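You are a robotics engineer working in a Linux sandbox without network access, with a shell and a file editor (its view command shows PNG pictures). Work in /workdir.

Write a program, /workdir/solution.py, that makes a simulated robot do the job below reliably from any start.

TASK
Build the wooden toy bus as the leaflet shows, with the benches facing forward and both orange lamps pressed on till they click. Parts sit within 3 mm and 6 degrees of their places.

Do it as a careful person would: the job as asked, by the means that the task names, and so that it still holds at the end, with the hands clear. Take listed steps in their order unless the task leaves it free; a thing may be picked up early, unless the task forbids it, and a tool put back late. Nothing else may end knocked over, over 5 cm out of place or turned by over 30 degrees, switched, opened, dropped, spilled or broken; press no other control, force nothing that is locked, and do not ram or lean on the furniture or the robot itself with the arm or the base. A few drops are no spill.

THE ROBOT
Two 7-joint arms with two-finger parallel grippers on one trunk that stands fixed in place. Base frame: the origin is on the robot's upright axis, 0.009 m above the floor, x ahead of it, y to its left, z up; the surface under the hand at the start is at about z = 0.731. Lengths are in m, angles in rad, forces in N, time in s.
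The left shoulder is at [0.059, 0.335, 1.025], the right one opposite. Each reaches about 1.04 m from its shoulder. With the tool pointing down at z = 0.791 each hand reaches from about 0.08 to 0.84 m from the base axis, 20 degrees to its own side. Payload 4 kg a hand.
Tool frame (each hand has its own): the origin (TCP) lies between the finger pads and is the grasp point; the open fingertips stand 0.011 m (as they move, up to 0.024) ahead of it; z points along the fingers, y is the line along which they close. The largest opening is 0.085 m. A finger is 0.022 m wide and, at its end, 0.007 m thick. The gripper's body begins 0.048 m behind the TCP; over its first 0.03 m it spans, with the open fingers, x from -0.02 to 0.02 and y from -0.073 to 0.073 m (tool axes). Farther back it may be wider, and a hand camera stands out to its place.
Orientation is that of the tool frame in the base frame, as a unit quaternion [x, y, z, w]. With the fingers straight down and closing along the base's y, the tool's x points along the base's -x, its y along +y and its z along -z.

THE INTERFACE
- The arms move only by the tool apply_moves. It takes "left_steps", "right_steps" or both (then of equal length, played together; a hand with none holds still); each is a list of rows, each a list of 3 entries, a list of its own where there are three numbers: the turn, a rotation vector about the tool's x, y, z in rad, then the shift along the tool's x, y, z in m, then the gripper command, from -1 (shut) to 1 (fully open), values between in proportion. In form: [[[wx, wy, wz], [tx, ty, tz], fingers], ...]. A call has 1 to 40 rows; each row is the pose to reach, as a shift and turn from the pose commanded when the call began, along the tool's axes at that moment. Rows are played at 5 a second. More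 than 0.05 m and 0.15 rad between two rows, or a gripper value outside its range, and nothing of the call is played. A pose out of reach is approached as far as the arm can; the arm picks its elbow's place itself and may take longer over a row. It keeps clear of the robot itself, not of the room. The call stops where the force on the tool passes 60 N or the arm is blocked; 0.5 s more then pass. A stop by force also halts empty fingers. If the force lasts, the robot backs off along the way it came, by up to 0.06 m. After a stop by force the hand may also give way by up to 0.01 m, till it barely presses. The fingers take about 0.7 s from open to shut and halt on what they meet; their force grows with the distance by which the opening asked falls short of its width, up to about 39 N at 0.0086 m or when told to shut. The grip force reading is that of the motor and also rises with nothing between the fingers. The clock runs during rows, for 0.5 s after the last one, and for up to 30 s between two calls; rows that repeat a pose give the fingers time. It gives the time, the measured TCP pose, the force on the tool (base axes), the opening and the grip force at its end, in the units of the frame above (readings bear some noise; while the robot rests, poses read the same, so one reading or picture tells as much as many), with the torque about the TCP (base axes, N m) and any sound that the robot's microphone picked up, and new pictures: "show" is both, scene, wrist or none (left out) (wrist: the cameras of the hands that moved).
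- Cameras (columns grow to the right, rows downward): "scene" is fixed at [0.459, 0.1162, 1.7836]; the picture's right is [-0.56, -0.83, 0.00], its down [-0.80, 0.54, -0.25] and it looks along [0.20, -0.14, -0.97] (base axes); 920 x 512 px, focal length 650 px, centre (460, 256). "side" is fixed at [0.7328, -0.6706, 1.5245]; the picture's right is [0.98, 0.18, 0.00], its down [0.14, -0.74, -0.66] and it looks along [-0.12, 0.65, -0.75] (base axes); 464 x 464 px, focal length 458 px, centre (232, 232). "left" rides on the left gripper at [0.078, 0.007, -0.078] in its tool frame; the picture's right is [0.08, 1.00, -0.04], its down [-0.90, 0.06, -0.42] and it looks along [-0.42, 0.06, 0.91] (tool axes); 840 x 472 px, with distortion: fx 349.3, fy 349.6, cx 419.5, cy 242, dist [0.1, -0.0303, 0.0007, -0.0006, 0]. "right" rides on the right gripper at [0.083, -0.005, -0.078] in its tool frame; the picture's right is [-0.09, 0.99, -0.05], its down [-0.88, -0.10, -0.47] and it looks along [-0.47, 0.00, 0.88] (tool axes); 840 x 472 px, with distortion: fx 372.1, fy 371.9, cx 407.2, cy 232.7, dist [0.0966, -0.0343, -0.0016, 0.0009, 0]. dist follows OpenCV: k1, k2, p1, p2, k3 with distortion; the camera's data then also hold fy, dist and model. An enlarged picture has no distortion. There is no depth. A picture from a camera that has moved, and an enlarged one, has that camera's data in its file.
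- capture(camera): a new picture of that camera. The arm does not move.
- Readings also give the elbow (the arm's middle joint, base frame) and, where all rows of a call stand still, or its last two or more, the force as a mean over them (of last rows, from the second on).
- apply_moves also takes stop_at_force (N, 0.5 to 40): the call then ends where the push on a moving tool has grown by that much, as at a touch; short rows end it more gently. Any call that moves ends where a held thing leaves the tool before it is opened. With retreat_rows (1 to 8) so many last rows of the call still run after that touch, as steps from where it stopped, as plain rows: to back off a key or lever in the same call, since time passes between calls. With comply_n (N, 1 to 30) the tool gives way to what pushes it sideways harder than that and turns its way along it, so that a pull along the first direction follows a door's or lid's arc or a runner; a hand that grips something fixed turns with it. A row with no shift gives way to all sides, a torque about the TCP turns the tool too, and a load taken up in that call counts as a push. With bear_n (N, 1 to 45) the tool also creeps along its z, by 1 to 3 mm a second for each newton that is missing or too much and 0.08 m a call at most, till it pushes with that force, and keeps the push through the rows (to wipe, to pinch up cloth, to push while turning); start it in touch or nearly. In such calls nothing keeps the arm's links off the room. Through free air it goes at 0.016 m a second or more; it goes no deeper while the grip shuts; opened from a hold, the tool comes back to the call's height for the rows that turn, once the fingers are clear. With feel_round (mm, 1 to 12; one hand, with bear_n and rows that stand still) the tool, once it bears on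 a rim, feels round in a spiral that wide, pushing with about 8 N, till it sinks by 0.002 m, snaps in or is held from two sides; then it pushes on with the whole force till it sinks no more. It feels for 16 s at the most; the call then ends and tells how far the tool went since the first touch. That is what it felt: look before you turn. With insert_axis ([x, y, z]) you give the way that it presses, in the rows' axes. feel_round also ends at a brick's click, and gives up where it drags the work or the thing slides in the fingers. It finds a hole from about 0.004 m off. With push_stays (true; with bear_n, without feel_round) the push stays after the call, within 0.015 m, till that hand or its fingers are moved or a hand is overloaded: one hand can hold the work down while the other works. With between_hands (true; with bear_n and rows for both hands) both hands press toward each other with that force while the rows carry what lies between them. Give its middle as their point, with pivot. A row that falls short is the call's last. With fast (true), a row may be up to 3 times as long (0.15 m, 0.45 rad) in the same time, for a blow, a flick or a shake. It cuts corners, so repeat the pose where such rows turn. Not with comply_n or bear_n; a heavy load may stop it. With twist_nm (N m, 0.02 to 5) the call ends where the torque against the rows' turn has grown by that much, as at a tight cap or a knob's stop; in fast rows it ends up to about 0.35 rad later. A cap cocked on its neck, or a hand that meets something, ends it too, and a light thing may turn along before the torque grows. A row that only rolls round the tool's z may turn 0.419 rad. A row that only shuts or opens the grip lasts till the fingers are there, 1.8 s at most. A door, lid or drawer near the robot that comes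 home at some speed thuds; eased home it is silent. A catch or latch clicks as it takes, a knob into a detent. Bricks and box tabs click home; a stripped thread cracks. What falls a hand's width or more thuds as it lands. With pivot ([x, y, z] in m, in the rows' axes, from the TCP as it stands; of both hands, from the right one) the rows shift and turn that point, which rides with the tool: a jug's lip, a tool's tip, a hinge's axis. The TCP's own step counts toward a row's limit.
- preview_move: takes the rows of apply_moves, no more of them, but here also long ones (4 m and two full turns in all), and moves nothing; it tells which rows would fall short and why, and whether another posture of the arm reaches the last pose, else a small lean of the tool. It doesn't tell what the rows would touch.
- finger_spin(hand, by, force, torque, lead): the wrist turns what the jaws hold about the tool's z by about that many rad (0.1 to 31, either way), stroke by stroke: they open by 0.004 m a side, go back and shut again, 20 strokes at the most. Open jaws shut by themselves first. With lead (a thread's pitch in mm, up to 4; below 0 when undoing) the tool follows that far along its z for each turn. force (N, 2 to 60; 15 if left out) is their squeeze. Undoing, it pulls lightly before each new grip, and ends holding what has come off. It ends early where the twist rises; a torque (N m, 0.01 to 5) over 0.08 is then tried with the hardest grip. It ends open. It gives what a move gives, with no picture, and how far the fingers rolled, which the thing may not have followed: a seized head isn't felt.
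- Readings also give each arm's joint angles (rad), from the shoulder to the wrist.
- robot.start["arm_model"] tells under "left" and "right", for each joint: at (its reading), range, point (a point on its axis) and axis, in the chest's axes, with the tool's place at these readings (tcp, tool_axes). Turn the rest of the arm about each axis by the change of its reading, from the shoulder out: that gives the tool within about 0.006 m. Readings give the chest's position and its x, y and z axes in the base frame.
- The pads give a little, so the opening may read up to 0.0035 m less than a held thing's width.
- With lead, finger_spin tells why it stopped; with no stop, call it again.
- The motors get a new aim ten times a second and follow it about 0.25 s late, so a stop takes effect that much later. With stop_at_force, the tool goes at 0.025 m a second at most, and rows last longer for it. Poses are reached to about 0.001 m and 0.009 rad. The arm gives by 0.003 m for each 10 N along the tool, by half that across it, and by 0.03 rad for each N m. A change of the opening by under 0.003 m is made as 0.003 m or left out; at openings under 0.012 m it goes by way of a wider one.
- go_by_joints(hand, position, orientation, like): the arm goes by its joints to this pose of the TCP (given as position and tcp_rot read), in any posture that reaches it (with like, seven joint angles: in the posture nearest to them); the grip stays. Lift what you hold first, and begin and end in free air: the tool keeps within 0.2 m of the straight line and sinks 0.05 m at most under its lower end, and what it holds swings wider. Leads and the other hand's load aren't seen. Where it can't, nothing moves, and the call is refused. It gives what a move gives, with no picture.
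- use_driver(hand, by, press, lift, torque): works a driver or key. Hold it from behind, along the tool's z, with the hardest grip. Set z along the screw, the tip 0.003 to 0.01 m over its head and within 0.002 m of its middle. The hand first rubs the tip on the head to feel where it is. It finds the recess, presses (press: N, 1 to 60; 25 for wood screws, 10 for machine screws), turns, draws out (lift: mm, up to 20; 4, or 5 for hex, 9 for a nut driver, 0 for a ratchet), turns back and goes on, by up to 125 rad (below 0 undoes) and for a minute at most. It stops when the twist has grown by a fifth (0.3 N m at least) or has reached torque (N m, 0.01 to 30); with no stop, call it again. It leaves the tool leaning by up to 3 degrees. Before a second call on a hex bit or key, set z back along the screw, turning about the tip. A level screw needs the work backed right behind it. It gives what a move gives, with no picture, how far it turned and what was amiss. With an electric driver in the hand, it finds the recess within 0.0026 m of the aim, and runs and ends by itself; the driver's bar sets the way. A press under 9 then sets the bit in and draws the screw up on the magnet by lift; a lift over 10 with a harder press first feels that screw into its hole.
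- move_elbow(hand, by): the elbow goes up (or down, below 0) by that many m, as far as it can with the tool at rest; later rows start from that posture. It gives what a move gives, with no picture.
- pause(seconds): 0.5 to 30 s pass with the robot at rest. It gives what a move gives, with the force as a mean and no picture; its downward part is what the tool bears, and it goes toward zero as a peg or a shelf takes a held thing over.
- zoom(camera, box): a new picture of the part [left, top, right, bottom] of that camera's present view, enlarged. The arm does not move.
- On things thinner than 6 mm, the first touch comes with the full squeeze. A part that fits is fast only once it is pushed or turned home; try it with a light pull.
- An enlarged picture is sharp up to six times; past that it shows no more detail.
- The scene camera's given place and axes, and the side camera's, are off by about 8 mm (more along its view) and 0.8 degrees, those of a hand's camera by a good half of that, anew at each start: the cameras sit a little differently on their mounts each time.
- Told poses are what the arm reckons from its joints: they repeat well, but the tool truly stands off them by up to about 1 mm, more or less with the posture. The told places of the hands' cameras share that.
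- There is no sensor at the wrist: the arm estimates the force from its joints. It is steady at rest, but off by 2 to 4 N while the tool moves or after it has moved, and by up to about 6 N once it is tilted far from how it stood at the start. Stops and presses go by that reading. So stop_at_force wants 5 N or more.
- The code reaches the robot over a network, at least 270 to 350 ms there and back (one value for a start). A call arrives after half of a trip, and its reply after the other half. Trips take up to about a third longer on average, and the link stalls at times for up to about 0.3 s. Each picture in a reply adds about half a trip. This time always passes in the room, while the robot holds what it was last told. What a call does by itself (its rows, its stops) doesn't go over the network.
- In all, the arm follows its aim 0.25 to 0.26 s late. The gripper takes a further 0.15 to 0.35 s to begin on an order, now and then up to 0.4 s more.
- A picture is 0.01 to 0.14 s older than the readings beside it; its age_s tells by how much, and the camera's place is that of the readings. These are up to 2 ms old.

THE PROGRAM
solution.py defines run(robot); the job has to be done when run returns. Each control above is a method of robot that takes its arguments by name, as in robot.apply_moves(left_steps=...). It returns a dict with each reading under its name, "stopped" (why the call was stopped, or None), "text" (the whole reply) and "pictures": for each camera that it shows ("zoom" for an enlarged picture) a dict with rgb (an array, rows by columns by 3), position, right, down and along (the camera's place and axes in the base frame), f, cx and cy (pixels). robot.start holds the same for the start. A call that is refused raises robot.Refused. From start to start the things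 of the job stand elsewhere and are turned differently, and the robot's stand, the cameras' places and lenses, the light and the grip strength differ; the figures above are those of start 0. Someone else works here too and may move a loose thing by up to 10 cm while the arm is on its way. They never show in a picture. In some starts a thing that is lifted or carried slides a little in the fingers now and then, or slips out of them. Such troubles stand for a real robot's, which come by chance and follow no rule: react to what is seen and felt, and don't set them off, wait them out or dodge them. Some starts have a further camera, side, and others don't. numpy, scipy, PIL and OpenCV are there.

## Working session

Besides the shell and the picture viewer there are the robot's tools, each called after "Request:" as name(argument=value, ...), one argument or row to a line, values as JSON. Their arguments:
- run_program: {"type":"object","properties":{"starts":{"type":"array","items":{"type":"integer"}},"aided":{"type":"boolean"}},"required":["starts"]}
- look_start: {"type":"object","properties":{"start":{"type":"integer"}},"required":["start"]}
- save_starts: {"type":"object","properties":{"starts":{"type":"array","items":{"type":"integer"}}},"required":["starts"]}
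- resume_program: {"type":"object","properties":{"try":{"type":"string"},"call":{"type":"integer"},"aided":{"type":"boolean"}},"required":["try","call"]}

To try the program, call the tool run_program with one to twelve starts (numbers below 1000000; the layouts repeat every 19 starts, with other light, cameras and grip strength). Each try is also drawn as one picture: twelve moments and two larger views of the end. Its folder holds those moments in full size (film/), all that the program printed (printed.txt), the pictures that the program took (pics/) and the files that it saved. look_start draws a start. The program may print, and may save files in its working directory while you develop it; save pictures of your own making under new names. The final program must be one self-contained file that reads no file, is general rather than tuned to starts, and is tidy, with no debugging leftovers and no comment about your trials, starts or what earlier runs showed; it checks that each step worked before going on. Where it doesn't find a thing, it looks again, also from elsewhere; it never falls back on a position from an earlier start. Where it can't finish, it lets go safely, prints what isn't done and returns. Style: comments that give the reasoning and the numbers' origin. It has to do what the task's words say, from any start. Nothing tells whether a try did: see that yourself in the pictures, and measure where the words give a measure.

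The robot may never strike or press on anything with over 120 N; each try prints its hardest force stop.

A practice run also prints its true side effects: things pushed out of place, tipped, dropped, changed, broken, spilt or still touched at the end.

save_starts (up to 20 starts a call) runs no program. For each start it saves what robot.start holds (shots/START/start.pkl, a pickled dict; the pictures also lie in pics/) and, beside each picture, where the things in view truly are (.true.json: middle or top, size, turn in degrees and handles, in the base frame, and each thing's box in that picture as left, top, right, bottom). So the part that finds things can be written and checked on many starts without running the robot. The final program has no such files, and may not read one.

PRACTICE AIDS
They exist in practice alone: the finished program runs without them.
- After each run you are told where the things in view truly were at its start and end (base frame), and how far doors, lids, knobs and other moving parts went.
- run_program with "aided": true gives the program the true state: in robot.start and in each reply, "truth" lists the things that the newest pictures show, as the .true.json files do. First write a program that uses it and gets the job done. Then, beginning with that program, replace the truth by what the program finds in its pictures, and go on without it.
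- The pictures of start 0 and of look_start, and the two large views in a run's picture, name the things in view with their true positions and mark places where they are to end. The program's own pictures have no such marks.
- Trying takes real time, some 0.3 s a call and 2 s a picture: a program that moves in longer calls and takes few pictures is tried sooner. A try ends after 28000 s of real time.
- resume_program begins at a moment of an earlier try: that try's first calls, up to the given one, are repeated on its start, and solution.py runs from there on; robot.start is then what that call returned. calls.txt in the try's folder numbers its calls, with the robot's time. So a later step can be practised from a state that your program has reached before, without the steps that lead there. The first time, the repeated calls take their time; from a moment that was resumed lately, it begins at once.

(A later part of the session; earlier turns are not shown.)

Request:
run_program(
  starts=[407,408,409,412,413,414,415,418,429,430,435,436],
  aided=false,
)

```text
start 407: the program ran to its end; ended at 1189 s after 521 calls; force stops 0; side effects: none; picture: runs/021_start407/film.png
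truly, at the start (base frame, m): toy bus chassis middle [0.569, 0.003, 0.772], turned -90.0 degrees; green toy bench middle [0.792, 0.292, 0.757], turned 83.0 degrees; red toy bench middle [0.486, -0.332, 0.757], turned -119.0 degrees; blue toy bench middle [0.463, 0.265, 0.757], turned -75.0 degrees; yellow toy bench middle [0.482, -0.047, 0.757], turned -10.0 degrees; blue toy bonnet middle [0.479, 0.131, 0.752], turned -87.0 degrees; green back panel middle [0.646, 0.427, 0.793], turned 171.0 degrees; white windscreen frame middle [0.639, 0.386, 0.793], turned 171.0 degrees; orange toy ladder middle [0.632, 0.345, 0.796], turned 171.0 degrees; silver toy grille middle [0.625, 0.304, 0.767], turned 171.0 degrees; red roof sign middle [0.619, 0.263, 0.763], turned 171.0 degrees; yellow toy roof middle [0.709, -0.023, 0.746], turned -84.0 degrees; red toy drum middle [0.61, -0.368, 0.751], turned 26.0 degrees; brown toy trunk middle [0.505, -0.25, 0.751], turned -84.0 degrees; toy coffee bale middle [0.592, -0.209, 0.754], turned -173.0 degrees; silver toy churn middle [0.782, -0.286, 0.757], turned -62.0 degrees
truly, at the end (base frame, m): toy bus chassis middle [0.569, 0.004, 0.772], turned -90.0 degrees; green toy bench middle [0.569, 0.105, 0.801], turned -90.0 degrees; red toy bench middle [0.569, 0.065, 0.801], turned -90.0 degrees; blue toy bench middle [0.569, 0.026, 0.801], turned -90.0 degrees; yellow toy bench middle [0.569, -0.014, 0.801], turned -90.0 degrees; blue toy bonnet middle [0.569, -0.085, 0.796], turned -90.0 degrees; green back panel middle [0.569, 0.134, 0.817], turned 180.0 degrees; white windscreen frame middle [0.569, -0.046, 0.817], turned 180.0 degrees; orange toy ladder middle [0.569, 0.153, 0.827], turned 180.0 degrees; silver toy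 grille middle [0.568, -0.125, 0.791], turned 180.0 degrees; red roof sign middle [0.57, -0.063, 0.874], turned -180.0 degrees; yellow toy roof middle [0.569, 0.044, 0.869], turned -90.0 degrees; red toy drum middle [0.57, 0.107, 0.882], turned 27.0 degrees; brown toy trunk middle [0.57, 0.067, 0.882], turned -90.0 degrees; toy coffee bale middle [0.57, 0.027, 0.884], turned -90.0 degrees; silver toy churn middle [0.57, -0.013, 0.887], turned 13.0 degrees
Looking again: the blue bench is not where it was.
Looking again: the left arm was stopped (stopped in row 8 (left hand): the held thing left the tool; the commanded pose is now the measured one).
Looking again: the right arm was stopped (stopped in row 8 (right hand): the held thing left the tool; the commanded pose is now the measured one).

start 408: the program ran to its end; ended at 1288 s after 531 calls; force stops 0; side effects: none; picture: runs/021_start408/film.png
truly, at the start (base frame, m): toy bus chassis middle [0.521, 0.214, 0.783], turned -78.0 degrees; green toy bench middle [0.347, 0.548, 0.768], turned -141.0 degrees; red toy bench middle [0.644, 0.477, 0.768], turned 59.0 degrees; blue toy bench middle [0.382, 0.343, 0.768], turned -166.0 degrees; yellow toy bench middle [0.393, 0.447, 0.768], turned -85.0 degrees; blue toy bonnet middle [0.581, 0.024, 0.764], turned 154.0 degrees; green back panel middle [0.482, 0.641, 0.803], turned -164.0 degrees; white windscreen frame middle [0.493, 0.602, 0.803], turned -164.0 degrees; orange toy ladder middle [0.504, 0.564, 0.806], turned -164.0 degrees; silver toy grille middle [0.514, 0.526, 0.778], turned -164.0 degrees; red roof sign middle [0.525, 0.488, 0.774], turned -164.0 degrees; yellow toy roof middle [0.683, 0.263, 0.758], turned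 -69.0 degrees; red toy drum middle [0.419, 0.137, 0.763], turned -178.0 degrees; brown toy trunk middle [0.689, -0.029, 0.763], turned 163.0 degrees; toy coffee bale middle [0.573, -0.148, 0.765], turned 81.0 degrees; silver toy churn middle [0.522, -0.026, 0.768], turned -145.0 degrees
truly, at the end (base frame, m): toy bus chassis middle [0.52, 0.216, 0.783], turned -78.0 degrees; green toy bench middle [0.499, 0.311, 0.81], turned -78.0 degrees; red toy bench middle [0.508, 0.274, 0.81], turned -77.0 degrees; blue toy bench middle [0.516, 0.237, 0.81], turned -78.0 degrees; yellow toy bench middle [0.524, 0.2, 0.81], turned -77.0 degrees; blue toy bonnet middle [0.581, 0.024, 0.764], turned 154.0 degrees; green back panel middle [0.482, 0.641, 0.803], turned -164.0 degrees; white windscreen frame middle [0.493, 0.602, 0.803], turned -164.0 degrees; orange toy ladder middle [0.504, 0.564, 0.806], turned -164.0 degrees; silver toy grille middle [0.514, 0.526, 0.778], turned -164.0 degrees; red roof sign middle [0.525, 0.488, 0.774], turned -164.0 degrees; yellow toy roof middle [0.683, 0.263, 0.758], turned -69.0 degrees; red toy drum middle [0.419, 0.137, 0.763], turned -178.0 degrees; brown toy trunk middle [0.689, -0.029, 0.763], turned 163.0 degrees; toy coffee bale middle [0.573, -0.148, 0.765], turned 81.0 degrees; silver toy churn middle [0.522, -0.026, 0.768], turned -145.0 degrees
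Stopped, as the right lamp could not be mounted. Not mounted: right lamp, grille, bonnet, back panel, windscreen, roof, drum, trunk, bale, churn, ladder, sign.

start 409: the program ran to its end; ended at 917 s after 424 calls; force stops 0; side effects: none; picture: runs/021_start409/film.png
truly, at the start (base frame, m): toy bus chassis middle [0.557, 0.037, 0.77], turned -85.0 degrees; green toy bench middle [0.448, 0.048, 0.756], turned 135.0 degrees; red toy bench middle [0.411, 0.248, 0.756], turned -2.0 degrees; blue toy bench middle [0.497, 0.288, 0.756], turned -154.0 degrees; yellow toy bench middle [0.454, 0.553, 0.756], turned -91.0 degrees; blue toy bonnet middle [0.582, -0.317, 0.751], turned -102.0 degrees; green back panel middle [0.638, 0.444, 0.79], turned 170.0 degrees; white windscreen frame middle [0.631, 0.405, 0.79], turned 170.0 degrees; orange toy ladder middle [0.624, 0.366, 0.793], turned 170.0 degrees; silver toy grille middle [0.617, 0.328, 0.766], turned 170.0 degrees; red roof sign middle [0.611, 0.289, 0.762], turned 170.0 degrees; yellow toy roof middle [0.73, 0.09, 0.746], turned -98.0 degrees; red toy drum middle [0.435, -0.042, 0.75], turned -157.0 degrees; brown toy trunk middle [0.49, -0.286, 0.75], turned -44.0 degrees; toy coffee bale middle [0.593, -0.248, 0.753], turned 120.0 degrees; silver toy churn middle [0.687, -0.197, 0.755], turned 176.0 degrees
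truly, at the end (base frame, m): toy bus chassis middle [0.558, 0.033, 0.77], turned -85.0 degrees; green toy bench middle [0.549, 0.129, 0.797], turned -85.0 degrees; red toy bench middle [0.553, 0.091, 0.797], turned -85.0 degrees; blue toy bench middle [0.556, 0.053, 0.797], turned -85.0 degrees; yellow toy bench middle [0.559, 0.016, 0.797], turned -85.0 degrees; blue toy bonnet middle [0.565, -0.052, 0.793], turned -85.0 degrees; green back panel middle [0.547, 0.157, 0.813], turned -175.0 degrees; white windscreen frame middle [0.561, -0.014, 0.813], turned -175.0 degrees; orange toy ladder middle [0.547, 0.175, 0.822], turned -176.0 degrees; silver toy grille middle [0.568, -0.089, 0.788], turned -175.0 degrees; red roof sign middle [0.562, -0.032, 0.867], turned -176.0 degrees; yellow toy roof middle [0.554, 0.071, 0.862], turned -86.0 degrees; red toy drum middle [0.55, 0.13, 0.875], turned -151.0 degrees; brown toy trunk middle [0.553, 0.092, 0.875], turned -86.0 degrees; toy coffee bale middle [0.556, 0.055, 0.877], turned 95.0 degrees; silver toy churn middle [0.559, 0.016, 0.88], turned 175.0 degrees

start 412: the program ran to its end; ended at 958 s after 429 calls; force stops 0; side effects: none; picture: runs/021_start412/film.png
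truly, at the start (base frame, m): toy bus chassis middle [0.589, 0.085, 0.77], turned -81.0 degrees; green toy bench middle [0.742, 0.353, 0.756], turned -30.0 degrees; red toy bench middle [0.408, 0.493, 0.756], turned 141.0 degrees; blue toy bench middle [0.651, 0.564, 0.756], turned -43.0 degrees; yellow toy bench middle [0.496, 0.109, 0.756], turned 12.0 degrees; blue toy bonnet middle [0.647, -0.099, 0.751], turned -84.0 degrees; green back panel middle [0.542, 0.522, 0.791], turned -179.0 degrees; white windscreen frame middle [0.542, 0.481, 0.791], turned 2.0 degrees; orange toy ladder middle [0.543, 0.44, 0.794], turned -179.0 degrees; silver toy grille middle [0.544, 0.4, 0.766], turned -179.0 degrees; red roof sign middle [0.545, 0.359, 0.761], turned -179.0 degrees; yellow toy roof middle [0.729, 0.135, 0.745], turned -75.0 degrees; red toy drum middle [0.795, -0.067, 0.75], turned -119.0 degrees; brown toy trunk middle [0.513, -0.093, 0.75], turned -85.0 degrees; toy coffee bale middle [0.723, -0.157, 0.752], turned -64.0 degrees; silver toy churn middle [0.648, -0.2, 0.755], turned -131.0 degrees
truly, at the end (base frame, m): toy bus chassis middle [0.587, 0.096, 0.77], turned -81.0 degrees; green toy bench middle [0.573, 0.194, 0.798], turned -82.0 degrees; red toy bench middle [0.579, 0.156, 0.798], turned -81.0 degrees; blue toy bench middle [0.584, 0.118, 0.798], turned -81.0 degrees; yellow toy bench middle [0.59, 0.079, 0.798], turned -81.0 degrees; blue toy bonnet middle [0.601, 0.01, 0.793], turned -82.0 degrees; green back panel middle [0.569, 0.224, 0.814], turned -171.0 degrees; white windscreen frame middle [0.595, 0.048, 0.814], turned 9.0 degrees; orange toy ladder middle [0.566, 0.242, 0.824], turned 9.0 degrees; silver toy grille middle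 [0.606, -0.028, 0.789], turned -171.0 degrees; red roof sign middle [0.598, 0.031, 0.87], turned -171.0 degrees; yellow toy roof middle [0.582, 0.136, 0.865], turned -81.0 degrees; red toy drum middle [0.573, 0.197, 0.878], turned -118.0 degrees; brown toy trunk middle [0.579, 0.158, 0.878], turned -81.0 degrees; toy coffee bale middle [0.585, 0.119, 0.881], turned -81.0 degrees; silver toy churn middle [0.591, 0.079, 0.883], turned -129.0 degrees

start 413: the program ran to its end; ended at 901 s after 432 calls; force stops 0; side effects: none; picture: runs/021_start413/film.png
truly, at the start (base frame, m): toy bus chassis middle [0.594, 0.127, 0.771], turned -83.0 degrees; green toy bench middle [0.757, 0.302, 0.756], turned -85.0 degrees; red toy bench middle [0.458, 0.585, 0.756], turned -60.0 degrees; blue toy bench middle [0.462, 0.068, 0.756], turned -142.0 degrees; yellow toy bench middle [0.696, 0.581, 0.756], turned -147.0 degrees; blue toy bonnet middle [0.486, -0.23, 0.752], turned 92.0 degrees; green back panel middle [0.523, 0.481, 0.791], turned -152.0 degrees; white windscreen frame middle [0.542, 0.446, 0.791], turned -152.0 degrees; orange toy ladder middle [0.561, 0.411, 0.794], turned -152.0 degrees; silver toy grille middle [0.579, 0.375, 0.766], turned -152.0 degrees; red roof sign middle [0.598, 0.34, 0.762], turned -152.0 degrees; yellow toy roof middle [0.736, 0.147, 0.746], turned -78.0 degrees; red toy drum middle [0.553, -0.079, 0.751], turned -177.0 degrees; brown toy trunk middle [0.52, 0.011, 0.751], turned 87.0 degrees; toy coffee bale middle [0.467, -0.091, 0.753], turned 155.0 degrees; silver toy churn middle [0.696, -0.104, 0.756], turned -140.0 degrees
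truly, at the end (base frame, m): toy bus chassis middle [0.594, 0.129, 0.771], turned -83.0 degrees; green toy bench middle [0.583, 0.225, 0.798], turned -83.0 degrees; red toy bench middle [0.587, 0.188, 0.798], turned -84.0 degrees; blue toy bench middle [0.592, 0.15, 0.798], turned -84.0 degrees; yellow toy bench middle [0.596, 0.112, 0.798], turned -83.0 degrees; blue toy bonnet middle [0.604, 0.044, 0.794], turned 96.0 degrees; green back panel middle [0.579, 0.254, 0.814], turned -173.0 degrees; white windscreen frame middle [0.599, 0.082, 0.814], turned -173.0 degrees; orange toy ladder middle [0.577, 0.272, 0.824], turned 7.0 degrees; silver toy grille middle [0.608, 0.006, 0.789], turned -173.0 degrees; red roof sign middle [0.602, 0.065, 0.869], turned -173.0 degrees; yellow toy roof middle [0.59, 0.168, 0.864], turned -83.0 degrees; red toy drum middle [0.583, 0.227, 0.876], turned 179.0 degrees; brown toy trunk middle [0.587, 0.189, 0.876], turned -84.0 degrees; toy coffee bale middle [0.592, 0.151, 0.879], turned 97.0 degrees; silver toy churn middle [0.596, 0.111, 0.882], turned 175.0 degrees

start 414: the program ran to its end; ended at 969 s after 434 calls; force stops 0; side effects: none; picture: runs/021_start414/film.png
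truly, at the start (base frame, m): toy bus chassis middle [0.569, -0.093, 0.785], turned -89.0 degrees; green toy bench middle [0.469, -0.376, 0.77], turned 35.0 degrees; red toy bench middle [0.457, 0.035, 0.77], turned -33.0 degrees; blue toy bench middle [0.587, 0.195, 0.77], turned 158.0 degrees; yellow toy bench middle [0.612, 0.368, 0.77], turned -107.0 degrees; blue toy bonnet middle [0.475, 0.288, 0.765], turned 31.0 degrees; green back panel middle [0.711, 0.262, 0.806], turned -174.0 degrees; white windscreen frame middle [0.715, 0.221, 0.806], turned -174.0 degrees; orange toy ladder middle [0.72, 0.18, 0.809], turned -174.0 degrees; silver toy grille middle [0.724, 0.139, 0.78], turned -174.0 degrees; red roof sign middle [0.729, 0.098, 0.776], turned -174.0 degrees; yellow toy roof middle [0.726, -0.145, 0.759], turned -70.0 degrees; red toy drum middle [0.585, -0.266, 0.764], turned 166.0 degrees; brown toy trunk middle [0.436, -0.162, 0.764], turned 167.0 degrees; toy coffee bale middle [0.781, -0.441, 0.767], turned -65.0 degrees; silver toy churn middle [0.694, -0.335, 0.769], turned -50.0 degrees
truly, at the end (base frame, m): toy bus chassis middle [0.569, -0.094, 0.785], turned -89.0 degrees; green toy bench middle [0.567, 0.006, 0.813], turned -89.0 degrees; red toy bench middle [0.568, -0.033, 0.813], turned -89.0 degrees; blue toy bench middle [0.569, -0.073, 0.813], turned -89.0 degrees; yellow toy bench middle [0.57, -0.111, 0.813], turned -89.0 degrees; blue toy bonnet middle [0.571, -0.182, 0.808], turned -88.0 degrees; green back panel middle [0.567, 0.035, 0.829], turned -179.0 degrees; white windscreen frame middle [0.57, -0.143, 0.829], turned -179.0 degrees; orange toy ladder middle [0.567, 0.054, 0.839], turned -178.0 degrees; silver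 toy grille middle [0.572, -0.221, 0.804], turned -179.0 degrees; red roof sign middle [0.571, -0.16, 0.885], turned -179.0 degrees; yellow toy roof middle [0.569, -0.054, 0.88], turned -89.0 degrees; red toy drum middle [0.568, 0.008, 0.893], turned 161.0 degrees; brown toy trunk middle [0.569, -0.031, 0.893], turned 91.0 degrees; toy coffee bale middle [0.57, -0.071, 0.896], turned 91.0 degrees; silver toy churn middle [0.571, -0.112, 0.898], turned -44.0 degrees
Looking again: the bonnet is not where it was.

start 415: the program ran to its end; ended at 990 s after 462 calls; force stops 0; side effects: none; picture: runs/021_start415/film.png
truly, at the start (base frame, m): toy bus chassis middle [0.543, -0.121, 0.769], turned -104.0 degrees; green toy bench middle [0.515, -0.394, 0.755], turned -136.0 degrees; red toy bench middle [0.508, 0.276, 0.755], turned -145.0 degrees; blue toy bench middle [0.629, 0.352, 0.755], turned -169.0 degrees; yellow toy bench middle [0.463, -0.009, 0.755], turned -45.0 degrees; blue toy bonnet middle [0.565, 0.169, 0.75], turned -107.0 degrees; green back panel middle [0.71, 0.249, 0.789], turned 157.0 degrees; white windscreen frame middle [0.695, 0.213, 0.789], turned 157.0 degrees; orange toy ladder middle [0.679, 0.177, 0.792], turned 157.0 degrees; silver toy grille middle [0.664, 0.141, 0.765], turned 157.0 degrees; red roof sign middle [0.649, 0.106, 0.76], turned 157.0 degrees; yellow toy roof middle [0.751, -0.023, 0.745], turned -105.0 degrees; red toy drum middle [0.452, -0.486, 0.749], turned 162.0 degrees; brown toy trunk middle [0.689, -0.178, 0.749], turned -176.0 degrees; toy coffee bale middle [0.39, -0.421, 0.752], turned -158.0 degrees; silver toy churn middle [0.411, -0.116, 0.754], turned 123.0 degrees
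truly, at the end (base frame, m): toy bus chassis middle [0.541, -0.128, 0.769], turned -104.0 degrees; green toy bench middle [0.564, -0.036, 0.796], turned -104.0 degrees; red toy bench middle [0.555, -0.072, 0.796], turned -104.0 degrees; blue toy bench middle [0.546, -0.109, 0.796], turned -103.0 degrees; yellow toy bench middle [0.537, -0.145, 0.796], turned -104.0 degrees; blue toy bonnet middle [0.522, -0.21, 0.791], turned 77.0 degrees; green back panel middle [0.57, -0.009, 0.811], turned 166.0 degrees; white windscreen frame middle [0.531, -0.173, 0.811], turned 167.0 degrees; orange toy ladder middle [0.575, 0.008, 0.82], turned 167.0 degrees; silver toy grille middle [0.513, -0.246, 0.787], turned 166.0 degrees; red roof sign middle [0.527, -0.19, 0.865], turned 166.0 degrees; yellow toy roof middle [0.551, -0.092, 0.86], turned -104.0 degrees; red toy drum middle [0.565, -0.034, 0.872], turned 159.0 degrees; brown toy trunk middle [0.556, -0.071, 0.872], turned -104.0 degrees; toy coffee bale middle [0.547, -0.107, 0.874], turned -104.0 degrees; silver toy churn middle [0.538, -0.145, 0.877], turned 120.0 degrees
Looking again: the left arm was stopped (stopped in row 8 (left hand): the held thing left the tool; the commanded pose is now the measured one).

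start 418: the program ran to its end; ended at 1014 s after 470 calls; force stops 0; side effects: none; picture: runs/021_start418/film.png
truly, at the start (base frame, m): toy bus chassis middle [0.621, 0.018, 0.767], turned -103.0 degrees; green toy bench middle [0.499, 0.016, 0.753], turned -17.0 degrees; red toy bench middle [0.641, 0.339, 0.753], turned -149.0 degrees; blue toy bench middle [0.557, 0.248, 0.753], turned -33.0 degrees; yellow toy bench middle [0.632, 0.266, 0.753], turned -155.0 degrees; blue toy bonnet middle [0.929, 0.211, 0.748], turned 135.0 degrees; green back panel middle [0.769, 0.332, 0.787], turned 174.0 degrees; white windscreen frame middle [0.765, 0.292, 0.787], turned 174.0 degrees; orange toy ladder middle [0.76, 0.253, 0.79], turned 174.0 degrees; silver toy grille middle [0.756, 0.213, 0.763], turned 174.0 degrees; red roof sign middle [0.752, 0.173, 0.758], turned 174.0 degrees; yellow toy roof middle [0.784, -0.012, 0.742], turned 59.0 degrees; red toy drum middle [0.592, -0.22, 0.747], turned -81.0 degrees; brown toy trunk middle [0.497, -0.15, 0.747], turned -171.0 degrees; toy coffee bale middle [0.527, -0.408, 0.749], turned 21.0 degrees; silver toy churn middle [0.432, -0.233, 0.752], turned -2.0 degrees
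truly, at the end (base frame, m): toy bus chassis middle [0.621, 0.015, 0.767], turned -103.0 degrees; green toy bench middle [0.643, 0.109, 0.794], turned -103.0 degrees; red toy bench middle [0.635, 0.072, 0.794], turned -103.0 degrees; blue toy bench middle [0.626, 0.035, 0.794], turned -103.0 degrees; yellow toy bench middle [0.616, -0.002, 0.794], turned -103.0 degrees; blue toy bonnet middle [0.6, -0.068, 0.79], turned 76.0 degrees; green back panel middle [0.65, 0.136, 0.81], turned 167.0 degrees; white windscreen frame middle [0.61, -0.032, 0.81], turned 167.0 degrees; orange toy ladder middle [0.655, 0.153, 0.82], turned 167.0 degrees; silver toy grille middle [0.592, -0.105, 0.785], turned 167.0 degrees; red roof sign middle [0.606, -0.049, 0.865], turned 166.0 degrees; yellow toy roof middle [0.63, 0.052, 0.86], turned -103.0 degrees; red toy drum middle [0.644, 0.11, 0.872], turned -95.0 degrees; brown toy trunk middle [0.635, 0.074, 0.872], turned -104.0 degrees; toy coffee bale middle [0.626, 0.036, 0.875], turned 76.0 degrees; silver toy churn middle [0.618, -0.002, 0.877], turned 4.0 degrees

start 429: the program ran to its end; ended at 1070 s after 492 calls; force stops 0; side effects: none; picture: runs/021_start429/film.png
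truly, at the start (base frame, m): toy bus chassis middle [0.593, 0.059, 0.771], turned -80.0 degrees; green toy bench middle [0.559, -0.262, 0.758], turned -84.0 degrees; red toy bench middle [0.435, 0.369, 0.758], turned 114.0 degrees; blue toy bench middle [0.479, 0.24, 0.758], turned 124.0 degrees; yellow toy bench middle [0.478, 0.14, 0.758], turned -142.0 degrees; blue toy bonnet middle [0.842, 0.369, 0.753], turned -39.0 degrees; green back panel middle [0.578, 0.444, 0.791], turned -162.0 degrees; white windscreen frame middle [0.59, 0.407, 0.791], turned -162.0 degrees; orange toy ladder middle [0.602, 0.37, 0.794], turned -162.0 degrees; silver toy grille middle [0.614, 0.333, 0.767], turned -162.0 degrees; red roof sign middle [0.626, 0.296, 0.763], turned -162.0 degrees; yellow toy roof middle [0.746, 0.044, 0.747], turned -83.0 degrees; red toy drum middle [0.773, -0.269, 0.752], turned -169.0 degrees; brown toy trunk middle [0.605, -0.121, 0.752], turned 90.0 degrees; toy coffee bale middle [0.478, -0.024, 0.754], turned -99.0 degrees; silver toy churn middle [0.814, -0.156, 0.757], turned -102.0 degrees
truly, at the end (base frame, m): toy bus chassis middle [0.593, 0.06, 0.771], turned -80.0 degrees; green toy bench middle [0.577, 0.153, 0.798], turned -81.0 degrees; red toy bench middle [0.584, 0.116, 0.798], turned -80.0 degrees; blue toy bench middle [0.59, 0.079, 0.798], turned -80.0 degrees; yellow toy bench middle [0.596, 0.043, 0.798], turned -80.0 degrees; blue toy bonnet middle [0.607, -0.022, 0.794], turned -81.0 degrees; green back panel middle [0.573, 0.18, 0.814], turned -170.0 degrees; white windscreen frame middle [0.601, 0.014, 0.814], turned -170.0 degrees; orange toy ladder middle [0.57, 0.197, 0.823], turned 10.0 degrees; silver toy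 grille middle [0.613, -0.059, 0.79], turned -170.0 degrees; red roof sign middle [0.605, -0.003, 0.867], turned -170.0 degrees; yellow toy roof middle [0.587, 0.097, 0.862], turned -80.0 degrees; red toy drum middle [0.578, 0.153, 0.874], turned -115.0 degrees; brown toy trunk middle [0.584, 0.117, 0.874], turned 100.0 degrees; toy coffee bale middle [0.59, 0.081, 0.876], turned -80.0 degrees; silver toy churn middle [0.597, 0.042, 0.879], turned -45.0 degrees
Looking again: the right arm was stopped (stopped in row 1 (right hand): the held thing left the tool; the commanded pose is now the measured one).
Looking again: things have shifted since the move was planned.
Looking again: the left arm was stopped (stopped in row 6 (left hand): the held thing left the tool; the commanded pose is now the measured one).

start 430: the program ran to its end; ended at 1005 s after 476 calls; force stops 0; side effects: none; picture: runs/021_start430/film.png
truly, at the start (base frame, m): toy bus chassis middle [0.579, -0.167, 0.774], turned -104.0 degrees; green toy bench middle [0.751, 0.295, 0.759], turned 166.0 degrees; red toy bench middle [0.805, -0.011, 0.759], turned -175.0 degrees; blue toy bench middle [0.541, -0.52, 0.759], turned 30.0 degrees; yellow toy bench middle [0.478, -0.15, 0.759], turned -52.0 degrees; blue toy bonnet middle [0.676, 0.32, 0.755], turned 27.0 degrees; green back panel middle [0.66, 0.22, 0.795], turned 168.0 degrees; white windscreen frame middle [0.652, 0.18, 0.795], turned 168.0 degrees; orange toy ladder middle [0.644, 0.14, 0.798], turned 168.0 degrees; silver toy grille middle [0.635, 0.1, 0.77], turned 168.0 degrees; red roof sign middle [0.627, 0.06, 0.765], turned 168.0 degrees; yellow toy roof middle [0.736, -0.19, 0.749], turned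 -96.0 degrees; red toy drum middle [0.417, -0.277, 0.754], turned -122.0 degrees; brown toy trunk middle [0.699, -0.36, 0.754], turned -79.0 degrees; toy coffee bale middle [0.637, -0.412, 0.756], turned 147.0 degrees; silver toy churn middle [0.477, -0.443, 0.759], turned 176.0 degrees
truly, at the end (base frame, m): toy bus chassis middle [0.579, -0.168, 0.774], turned -104.0 degrees; green toy bench middle [0.602, -0.072, 0.802], turned -104.0 degrees; red toy bench middle [0.593, -0.11, 0.802], turned -103.0 degrees; blue toy bench middle [0.584, -0.147, 0.802], turned -103.0 degrees; yellow toy bench middle [0.574, -0.185, 0.802], turned -103.0 degrees; blue toy bonnet middle [0.558, -0.253, 0.797], turned -104.0 degrees; green back panel middle [0.609, -0.044, 0.818], turned 166.0 degrees; white windscreen frame middle [0.568, -0.215, 0.818], turned 166.0 degrees; orange toy ladder middle [0.614, -0.026, 0.828], turned 166.0 degrees; silver toy grille middle [0.549, -0.291, 0.793], turned 166.0 degrees; red roof sign middle [0.564, -0.232, 0.874], turned 166.0 degrees; yellow toy roof middle [0.589, -0.129, 0.869], turned -104.0 degrees; red toy drum middle [0.603, -0.07, 0.881], turned -120.0 degrees; brown toy trunk middle [0.594, -0.108, 0.881], turned -104.0 degrees; toy coffee bale middle [0.585, -0.146, 0.884], turned 77.0 degrees; silver toy churn middle [0.576, -0.185, 0.887], turned 176.0 degrees
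Looking again: the fingers met something at the red bench.
Looking again: the fingers met something at the red bench.
Looking again: the fingers met something at the red bench.

start 435: the program ran to its end; ended at 1048 s after 465 calls; force stops 0; side effects: none; picture: runs/021_start435/film.png
truly, at the start (base frame, m): toy bus chassis middle [0.581, 0.058, 0.776], turned -96.0 degrees; green toy bench middle [0.794, 0.38, 0.762], turned -174.0 degrees; red toy bench middle [0.604, 0.524, 0.762], turned -150.0 degrees; blue toy bench middle [0.822, -0.157, 0.762], turned -74.0 degrees; yellow toy bench middle [0.789, 0.263, 0.762], turned 0.0 degrees; blue toy bonnet middle [0.723, -0.117, 0.758], turned -43.0 degrees; green back panel middle [0.653, 0.421, 0.797], turned -179.0 degrees; white windscreen frame middle [0.653, 0.382, 0.797], turned -179.0 degrees; orange toy ladder middle [0.653, 0.342, 0.8], turned -179.0 degrees; silver toy grille middle [0.654, 0.302, 0.772], turned -179.0 degrees; red roof sign middle [0.654, 0.263, 0.768], turned -179.0 degrees; yellow toy roof middle [0.726, 0.064, 0.752], turned -91.0 degrees; red toy drum middle [0.544, 0.276, 0.757], turned 3.0 degrees; brown toy trunk middle [0.715, -0.263, 0.757], turned 27.0 degrees; toy coffee bale middle [0.557, -0.166, 0.759], turned 100.0 degrees; silver toy churn middle [0.471, 0.05, 0.762], turned -71.0 degrees
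truly, at the end (base frame, m): toy bus chassis middle [0.58, 0.052, 0.776], turned -96.0 degrees; green toy bench middle [0.59, 0.148, 0.804], turned -96.0 degrees; red toy bench middle [0.586, 0.11, 0.804], turned -96.0 degrees; blue toy bench middle [0.582, 0.073, 0.804], turned -96.0 degrees; yellow toy bench middle [0.578, 0.035, 0.804], turned -96.0 degrees; blue toy bonnet middle [0.572, -0.033, 0.799], turned -96.0 degrees; green back panel middle [0.593, 0.176, 0.819], turned 174.0 degrees; white windscreen frame middle [0.576, 0.005, 0.819], turned 174.0 degrees; orange toy ladder middle [0.596, 0.194, 0.829], turned 174.0 degrees; silver toy grille middle [0.568, -0.07, 0.795], turned 174.0 degrees; red roof sign middle [0.575, -0.012, 0.874], turned 174.0 degrees; yellow toy roof middle [0.585, 0.09, 0.869], turned -96.0 degrees; red toy drum middle [0.591, 0.149, 0.881], turned 5.0 degrees; brown toy trunk middle [0.587, 0.112, 0.881], turned 84.0 degrees; toy coffee bale middle [0.583, 0.074, 0.884], turned 84.0 degrees; silver toy churn middle [0.579, 0.035, 0.886], turned -54.0 degrees
Looking again: the green bench is not where it was.

start 436: the program ran to its end; ended at 1663 s after 537 calls; force stops 0; side effects: chiva churn on the floor; picture: runs/021_start436/film.png
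truly, at the start (base frame, m): toy bus chassis middle [0.59, -0.034, 0.779], turned -101.0 degrees; green toy bench middle [0.452, -0.069, 0.765], turned -16.0 degrees; red toy bench middle [0.767, 0.441, 0.765], turned 155.0 degrees; blue toy bench middle [0.581, -0.294, 0.765], turned -5.0 degrees; yellow toy bench middle [0.681, 0.48, 0.765], turned 149.0 degrees; blue toy bonnet middle [0.648, 0.309, 0.761], turned -17.0 degrees; green back panel middle [0.778, 0.266, 0.799], turned 163.0 degrees; white windscreen frame middle [0.766, 0.229, 0.799], turned 163.0 degrees; orange toy ladder middle [0.755, 0.192, 0.802], turned 163.0 degrees; silver toy grille middle [0.743, 0.155, 0.775], turned 163.0 degrees; red roof sign middle [0.732, 0.118, 0.771], turned 163.0 degrees; yellow toy roof middle [0.715, -0.113, 0.755], turned 83.0 degrees; red toy drum middle [0.812, -0.254, 0.76], turned 35.0 degrees; brown toy trunk middle [0.414, -0.32, 0.76], turned 140.0 degrees; toy coffee bale middle [0.453, -0.174, 0.762], turned -94.0 degrees; silver toy churn middle [0.493, -0.44, 0.765], turned 64.0 degrees
truly, at the end (base frame, m): toy bus chassis middle [0.589, -0.041, 0.779], turned -101.0 degrees; green toy bench middle [0.607, 0.052, 0.806], turned -101.0 degrees; blue toy bench middle [0.593, -0.021, 0.806], turned -101.0 degrees; yellow toy bench middle [0.585, -0.057, 0.806], turned -101.0 degrees; blue toy bonnet middle [0.573, -0.122, 0.802], turned -101.0 degrees; green back panel middle [0.613, 0.079, 0.821], turned 169.0 degrees; white windscreen frame middle [0.58, -0.086, 0.821], turned 169.0 degrees; orange toy ladder middle [0.755, 0.192, 0.802], turned 163.0 degrees; silver toy grille middle [0.565, -0.159, 0.797], turned 169.0 degrees; red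 roof sign middle [0.732, 0.118, 0.771], turned 163.0 degrees; yellow toy roof middle [0.597, -0.003, 0.87], turned -101.0 degrees; red toy drum middle [0.609, 0.054, 0.882], turned 41.0 degrees; brown toy trunk middle [0.601, 0.018, 0.882], turned 79.0 degrees; toy coffee bale middle [0.594, -0.019, 0.884], turned -101.0 degrees; silver toy churn middle [0.515, -0.048, 0.018], turned 53.0 degrees; orange wing lamp middle [0.604, -0.142, 0.796], turned 139.0 degrees
Looking again: the left arm was stopped (stopped in row 7 (left hand): the held thing left the tool; the commanded pose is now the measured one).
Looking again: the right arm was stopped (stopped in row 6 (right hand): the held thing left the tool; the commanded pose is now the measured one).
Looking again: the right arm was stopped (stopped in row 4 (right hand): the held thing left the tool; the commanded pose is now the measured one).
Stopped, as the churn is nowhere to be seen. Not mounted: churn, ladder, sign.
```

View /workdir/runs/021_start408/film.png

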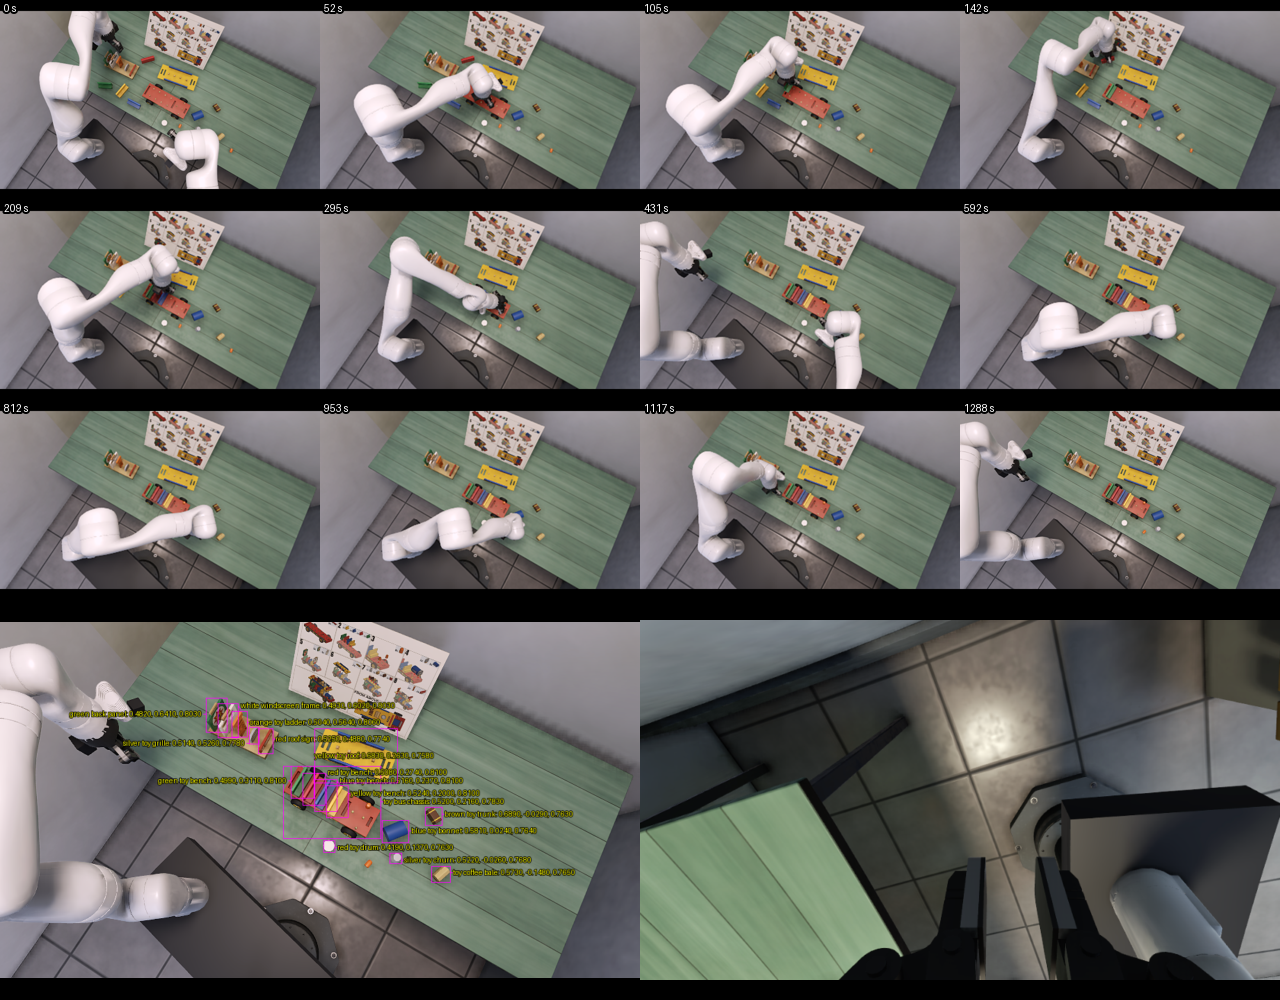

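```bash
cd /workdir && cp -r src dev/src_021; ls runs/021_start408/ runs/021_start408/film; ls runs/021_start408/pics | grep png | tr '\n' ' '; echo; awk '{printf "%s:%s:%s ", $1,$2,substr($4,1,2)}' runs/021_start408/calls.txt | cut -c1500-4200; grep -n "LAMP" src/25_models.py
```

```text
runs/021_start408/:
calls.txt
film
film.png
pics
printed.txt
solution.py

runs/021_start408/film:
00_0s.png
01_52s.png
02_105s.png
03_142s.png
04_209s.png
05_295s.png
06_431s.png
07_592s.png
08_812s.png
09_953s.png
10_1117s.png
11_1288s.png
000_left.png 000_right.png 000_scene.png 000_side.png 005_zoom.png 006_zoom.png 009_zoom.png 011_zoom.png 014_zoom.png 018_zoom.png 021_zoom.png 023_zoom.png 026_zoom.png 027_zoom.png 029_zoom.png 030_zoom.png 031_zoom.png 032_zoom.png 036_zoom.png 037_zoom.png 040_zoom.png 048_zoom.png 050_zoom.png 059_zoom.png 063_zoom.png 064_zoom.png 066_zoom.png 074_zoom.png 076_zoom.png 084_zoom.png 088_zoom.png 089_zoom.png 091_zoom.png 098_zoom.png 100_zoom.png 109_zoom.png 112_zoom.png 113_zoom.png 116_zoom.png 123_zoom.png 125_zoom.png 133_zoom.png 136_zoom.png 137_zoom.png 140_zoom.png 149_zoom.png 151_zoom.png 159_zoom.png 171_zoom.png 172_zoom.png 174_zoom.png 181_zoom.png 189_zoom.png 190_zoom.png 195_zoom.png 196_zoom.png 198_zoom.png 205_zoom.png 212_zoom.png 213_zoom.png 219_zoom.png 220_zoom.png 226_zoom.png 227_zoom.png 233_zoom.png 234_zoom.png 238_zoom.png 245_zoom.png 252_zoom.png 253_zoom.png 258_zoom.png 259_zoom.png 261_zoom.png 267_zoom.png 276_zoom.png 277_zoom.png 282_zoom.png 284_zoom.png 289_zoom.png 290_zoom.png 295_zoom.png 297_zoom.png 299_zoom.png 305_zoom.png 312_zoom.png 313_zoom.png 318_zoom.png 319_zoom.png 321_zoom.png 327_zoom.png 336_zoom.png 337_zoom.png 342_zoom.png 343_zoom.png 345_zoom.png 352_zoom.png 359_zoom.png 360_zoom.png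 364_zoom.png 365_zoom.png 367_zoom.png 374_zoom.png 382_zoom.png 383_zoom.png 389_zoom.png 390_zoom.png 395_zoom.png 396_zoom.png 401_zoom.png 402_zoom.png 404_zoom.png 411_zoom.png 418_zoom.png 419_zoom.png 423_zoom.png 424_zoom.png 426_zoom.png 432_zoom.png 441_zoom.png 442_zoom.png 447_zoom.png 448_zoom.png 450_zoom.png 457_zoom.png 464_zoom.png 465_zoom.png 469_zoom.png 470_zoom.png 472_zoom.png 478_zoom.png 487_zoom.png 488_zoom.png 493_zoom.png 494_zoom.png 496_zoom.png 502_zoom.png 510_zoom.png 511_zoom.png 515_zoom.png 516_zoom.png 518_zoom.png 524_zoom.png 533_zoom.png 534_zoom.png 539_zoom.png 540_zoom.png 542_zoom.png 548_zoom.png 555_zoom.png 556_zoom.png 560_zoom.png 561_zoom.png 566_zoom.png 567_zoom.png 571_zoom.png 572_zoom.png 574_zoom.png 580_zoom.png 
27:296.6:ap 128:298.1:ap 129:299.7:ap 130:300.1:zo 131:308.6:go 132:316.7:go 133:319.3:ap 134:321.8:ap 135:324.2:ap 136:326.2:ap 137:339.3:go 138:344.6:go 139:347.4:ap 140:347.8:zo 141:348.4:zo 142:351.1:ap 143:351.5:zo 144:354.9:ap 145:357.0:ap 146:359.4:ap 147:363.1:ap 148:364.3:ap 149:364.6:zo 150:367.7:ap 151:370.5:ap 152:372.3:ap 153:375.5:ap 154:381.7:go 155:383.0:ap 156:383.4:zo 157:383.9:zo 158:387.2:ap 159:400.7:go 160:402.7:ap 161:403.0:zo 162:403.5:zo 163:406.7:ap 164:407.1:zo 165:410.3:ap 166:412.3:ap 167:415.5:ap 168:430.9:go 169:432.1:ap 170:432.4:zo 171:435.3:ap 172:438.3:ap 173:440.2:ap 174:443.3:ap 175:447.9:go 176:449.9:ap 177:450.2:zo 178:450.9:zo 179:455.4:ap 180:462.0:go 181:468.1:go 182:470.8:ap 183:471.1:zo 184:471.8:zo 185:474.5:ap 186:480.6:go 187:487.1:go 188:488.3:ap 189:488.6:zo 190:489.4:zo 191:493.6:ap 192:500.2:go 193:506.3:go 194:507.5:ap 195:507.8:zo 196:508.6:zo 197:512.9:ap 198:523.0:go 199:524.8:ap 200:525.2:zo 201:528.5:ap 202:530.5:ap 203:533.1:ap 204:540.7:go 205:542.0:ap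 206:542.3:zo 207:544.3:ap 208:547.2:ap 209:549.0:ap 210:551.4:ap 211:554.5:ap 212:557.0:ap 213:557.3:zo 214:557.8:zo 215:561.4:ap 216:563.4:ap 217:565.6:ap 218:565.9:zo 219:566.4:zo 220:569.9:ap 221:570.3:zo 222:573.5:ap 223:575.4:ap 224:578.0:ap 225:580.9:ap 226:582.2:ap 227:582.5:zo 228:584.8:ap 229:587.6:ap 230:589.4:ap 231:592.0:ap 232:598.7:go 233:603.5:go 234:606.0:ap 235:606.3:zo 236:606.9:zo 237:610.9:ap 238:615.8:go 239:621.9:go 240:623.1:ap 241:623.4:zo 242:624.1:zo 243:626.9:ap 244:633.0:go 245:637.9:go 246:639.1:ap 247:639.5:zo 248:640.1:zo 249:644.2:ap 250:648.9:go 251:655.0:go 252:656.2:ap 253:656.6:zo 254:657.3:zo 255:661.2:ap 256:661.5:zo 257:664.8:ap 258:666.6:ap 259:669.0:ap 260:671.9:ap 261:673.1:ap 262:673.5:zo 263:675.5:ap 264:678.3:ap 265:680.1:ap 266:682.7:ap 267:685.7:ap 268:688.2:ap 269:688.5:zo 270:689.0:zo 271:692.8:ap 272:694.9:ap 273:697.3:ap 274:697.6:zo 275:698.1:zo 276:702.2:ap 277:702.5:zo 278:706.0:ap 279:707.8:ap 280:710.2:ap 281:713.1:ap 282:714.3:ap 283:714.6:zo 284:717.1:ap 285:720.2:ap 286:722.2:ap 287:724.9:ap 288:731.3:go 289:736.7:go 290:738.0:ap 291:738.3:zo 292:738.9:zo 293:743.0:ap 294:747.7:go 295:753.8:go 296:755.0:ap 297:755.4:zo 298:756.1:zo 299:759.9:ap 300:760.2:zo 301:763.7:ap 302:765.7:ap 303:768.2:ap 304:771.0:ap 305:772.2:ap 306:772.5:zo 307:774.6:ap 308:777.4:ap 309:779.5:ap 310:781.9:ap 311:784.7:ap 312:787.2:ap 313:787.5:zo 314:788.0:zo 315:791.5:ap 316:793.5:ap 317:795.9:ap 318:796.3:zo 319:796.8:zo 320:800.3:ap 321:800.6:zo 322:803.9:ap 323:805.7:ap 324:808.9:ap 325:812.5:ap 326:814.5:ap 327:814.8:zo 328:817.1:ap 329:819.9:ap 330:821.9:ap 331:825.1:ap 332:832.3:go 333:837.4:go 334:838.6:a
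28:LAMP_PLACES = ((104, 38, 0), (104, -38, 0))
36:    pegs += [(72, 0), (108, 0), *(place[:2] for place in LAMP_PLACES)]
190:LAMP = lamp()
194:    "left lamp": LAMP, "right lamp": LAMP, "bonnet": bonnet(), "grille": grille(),
207:    "left lamp": LAMP_PLACES[0], "right lamp": LAMP_PLACES[1],
```

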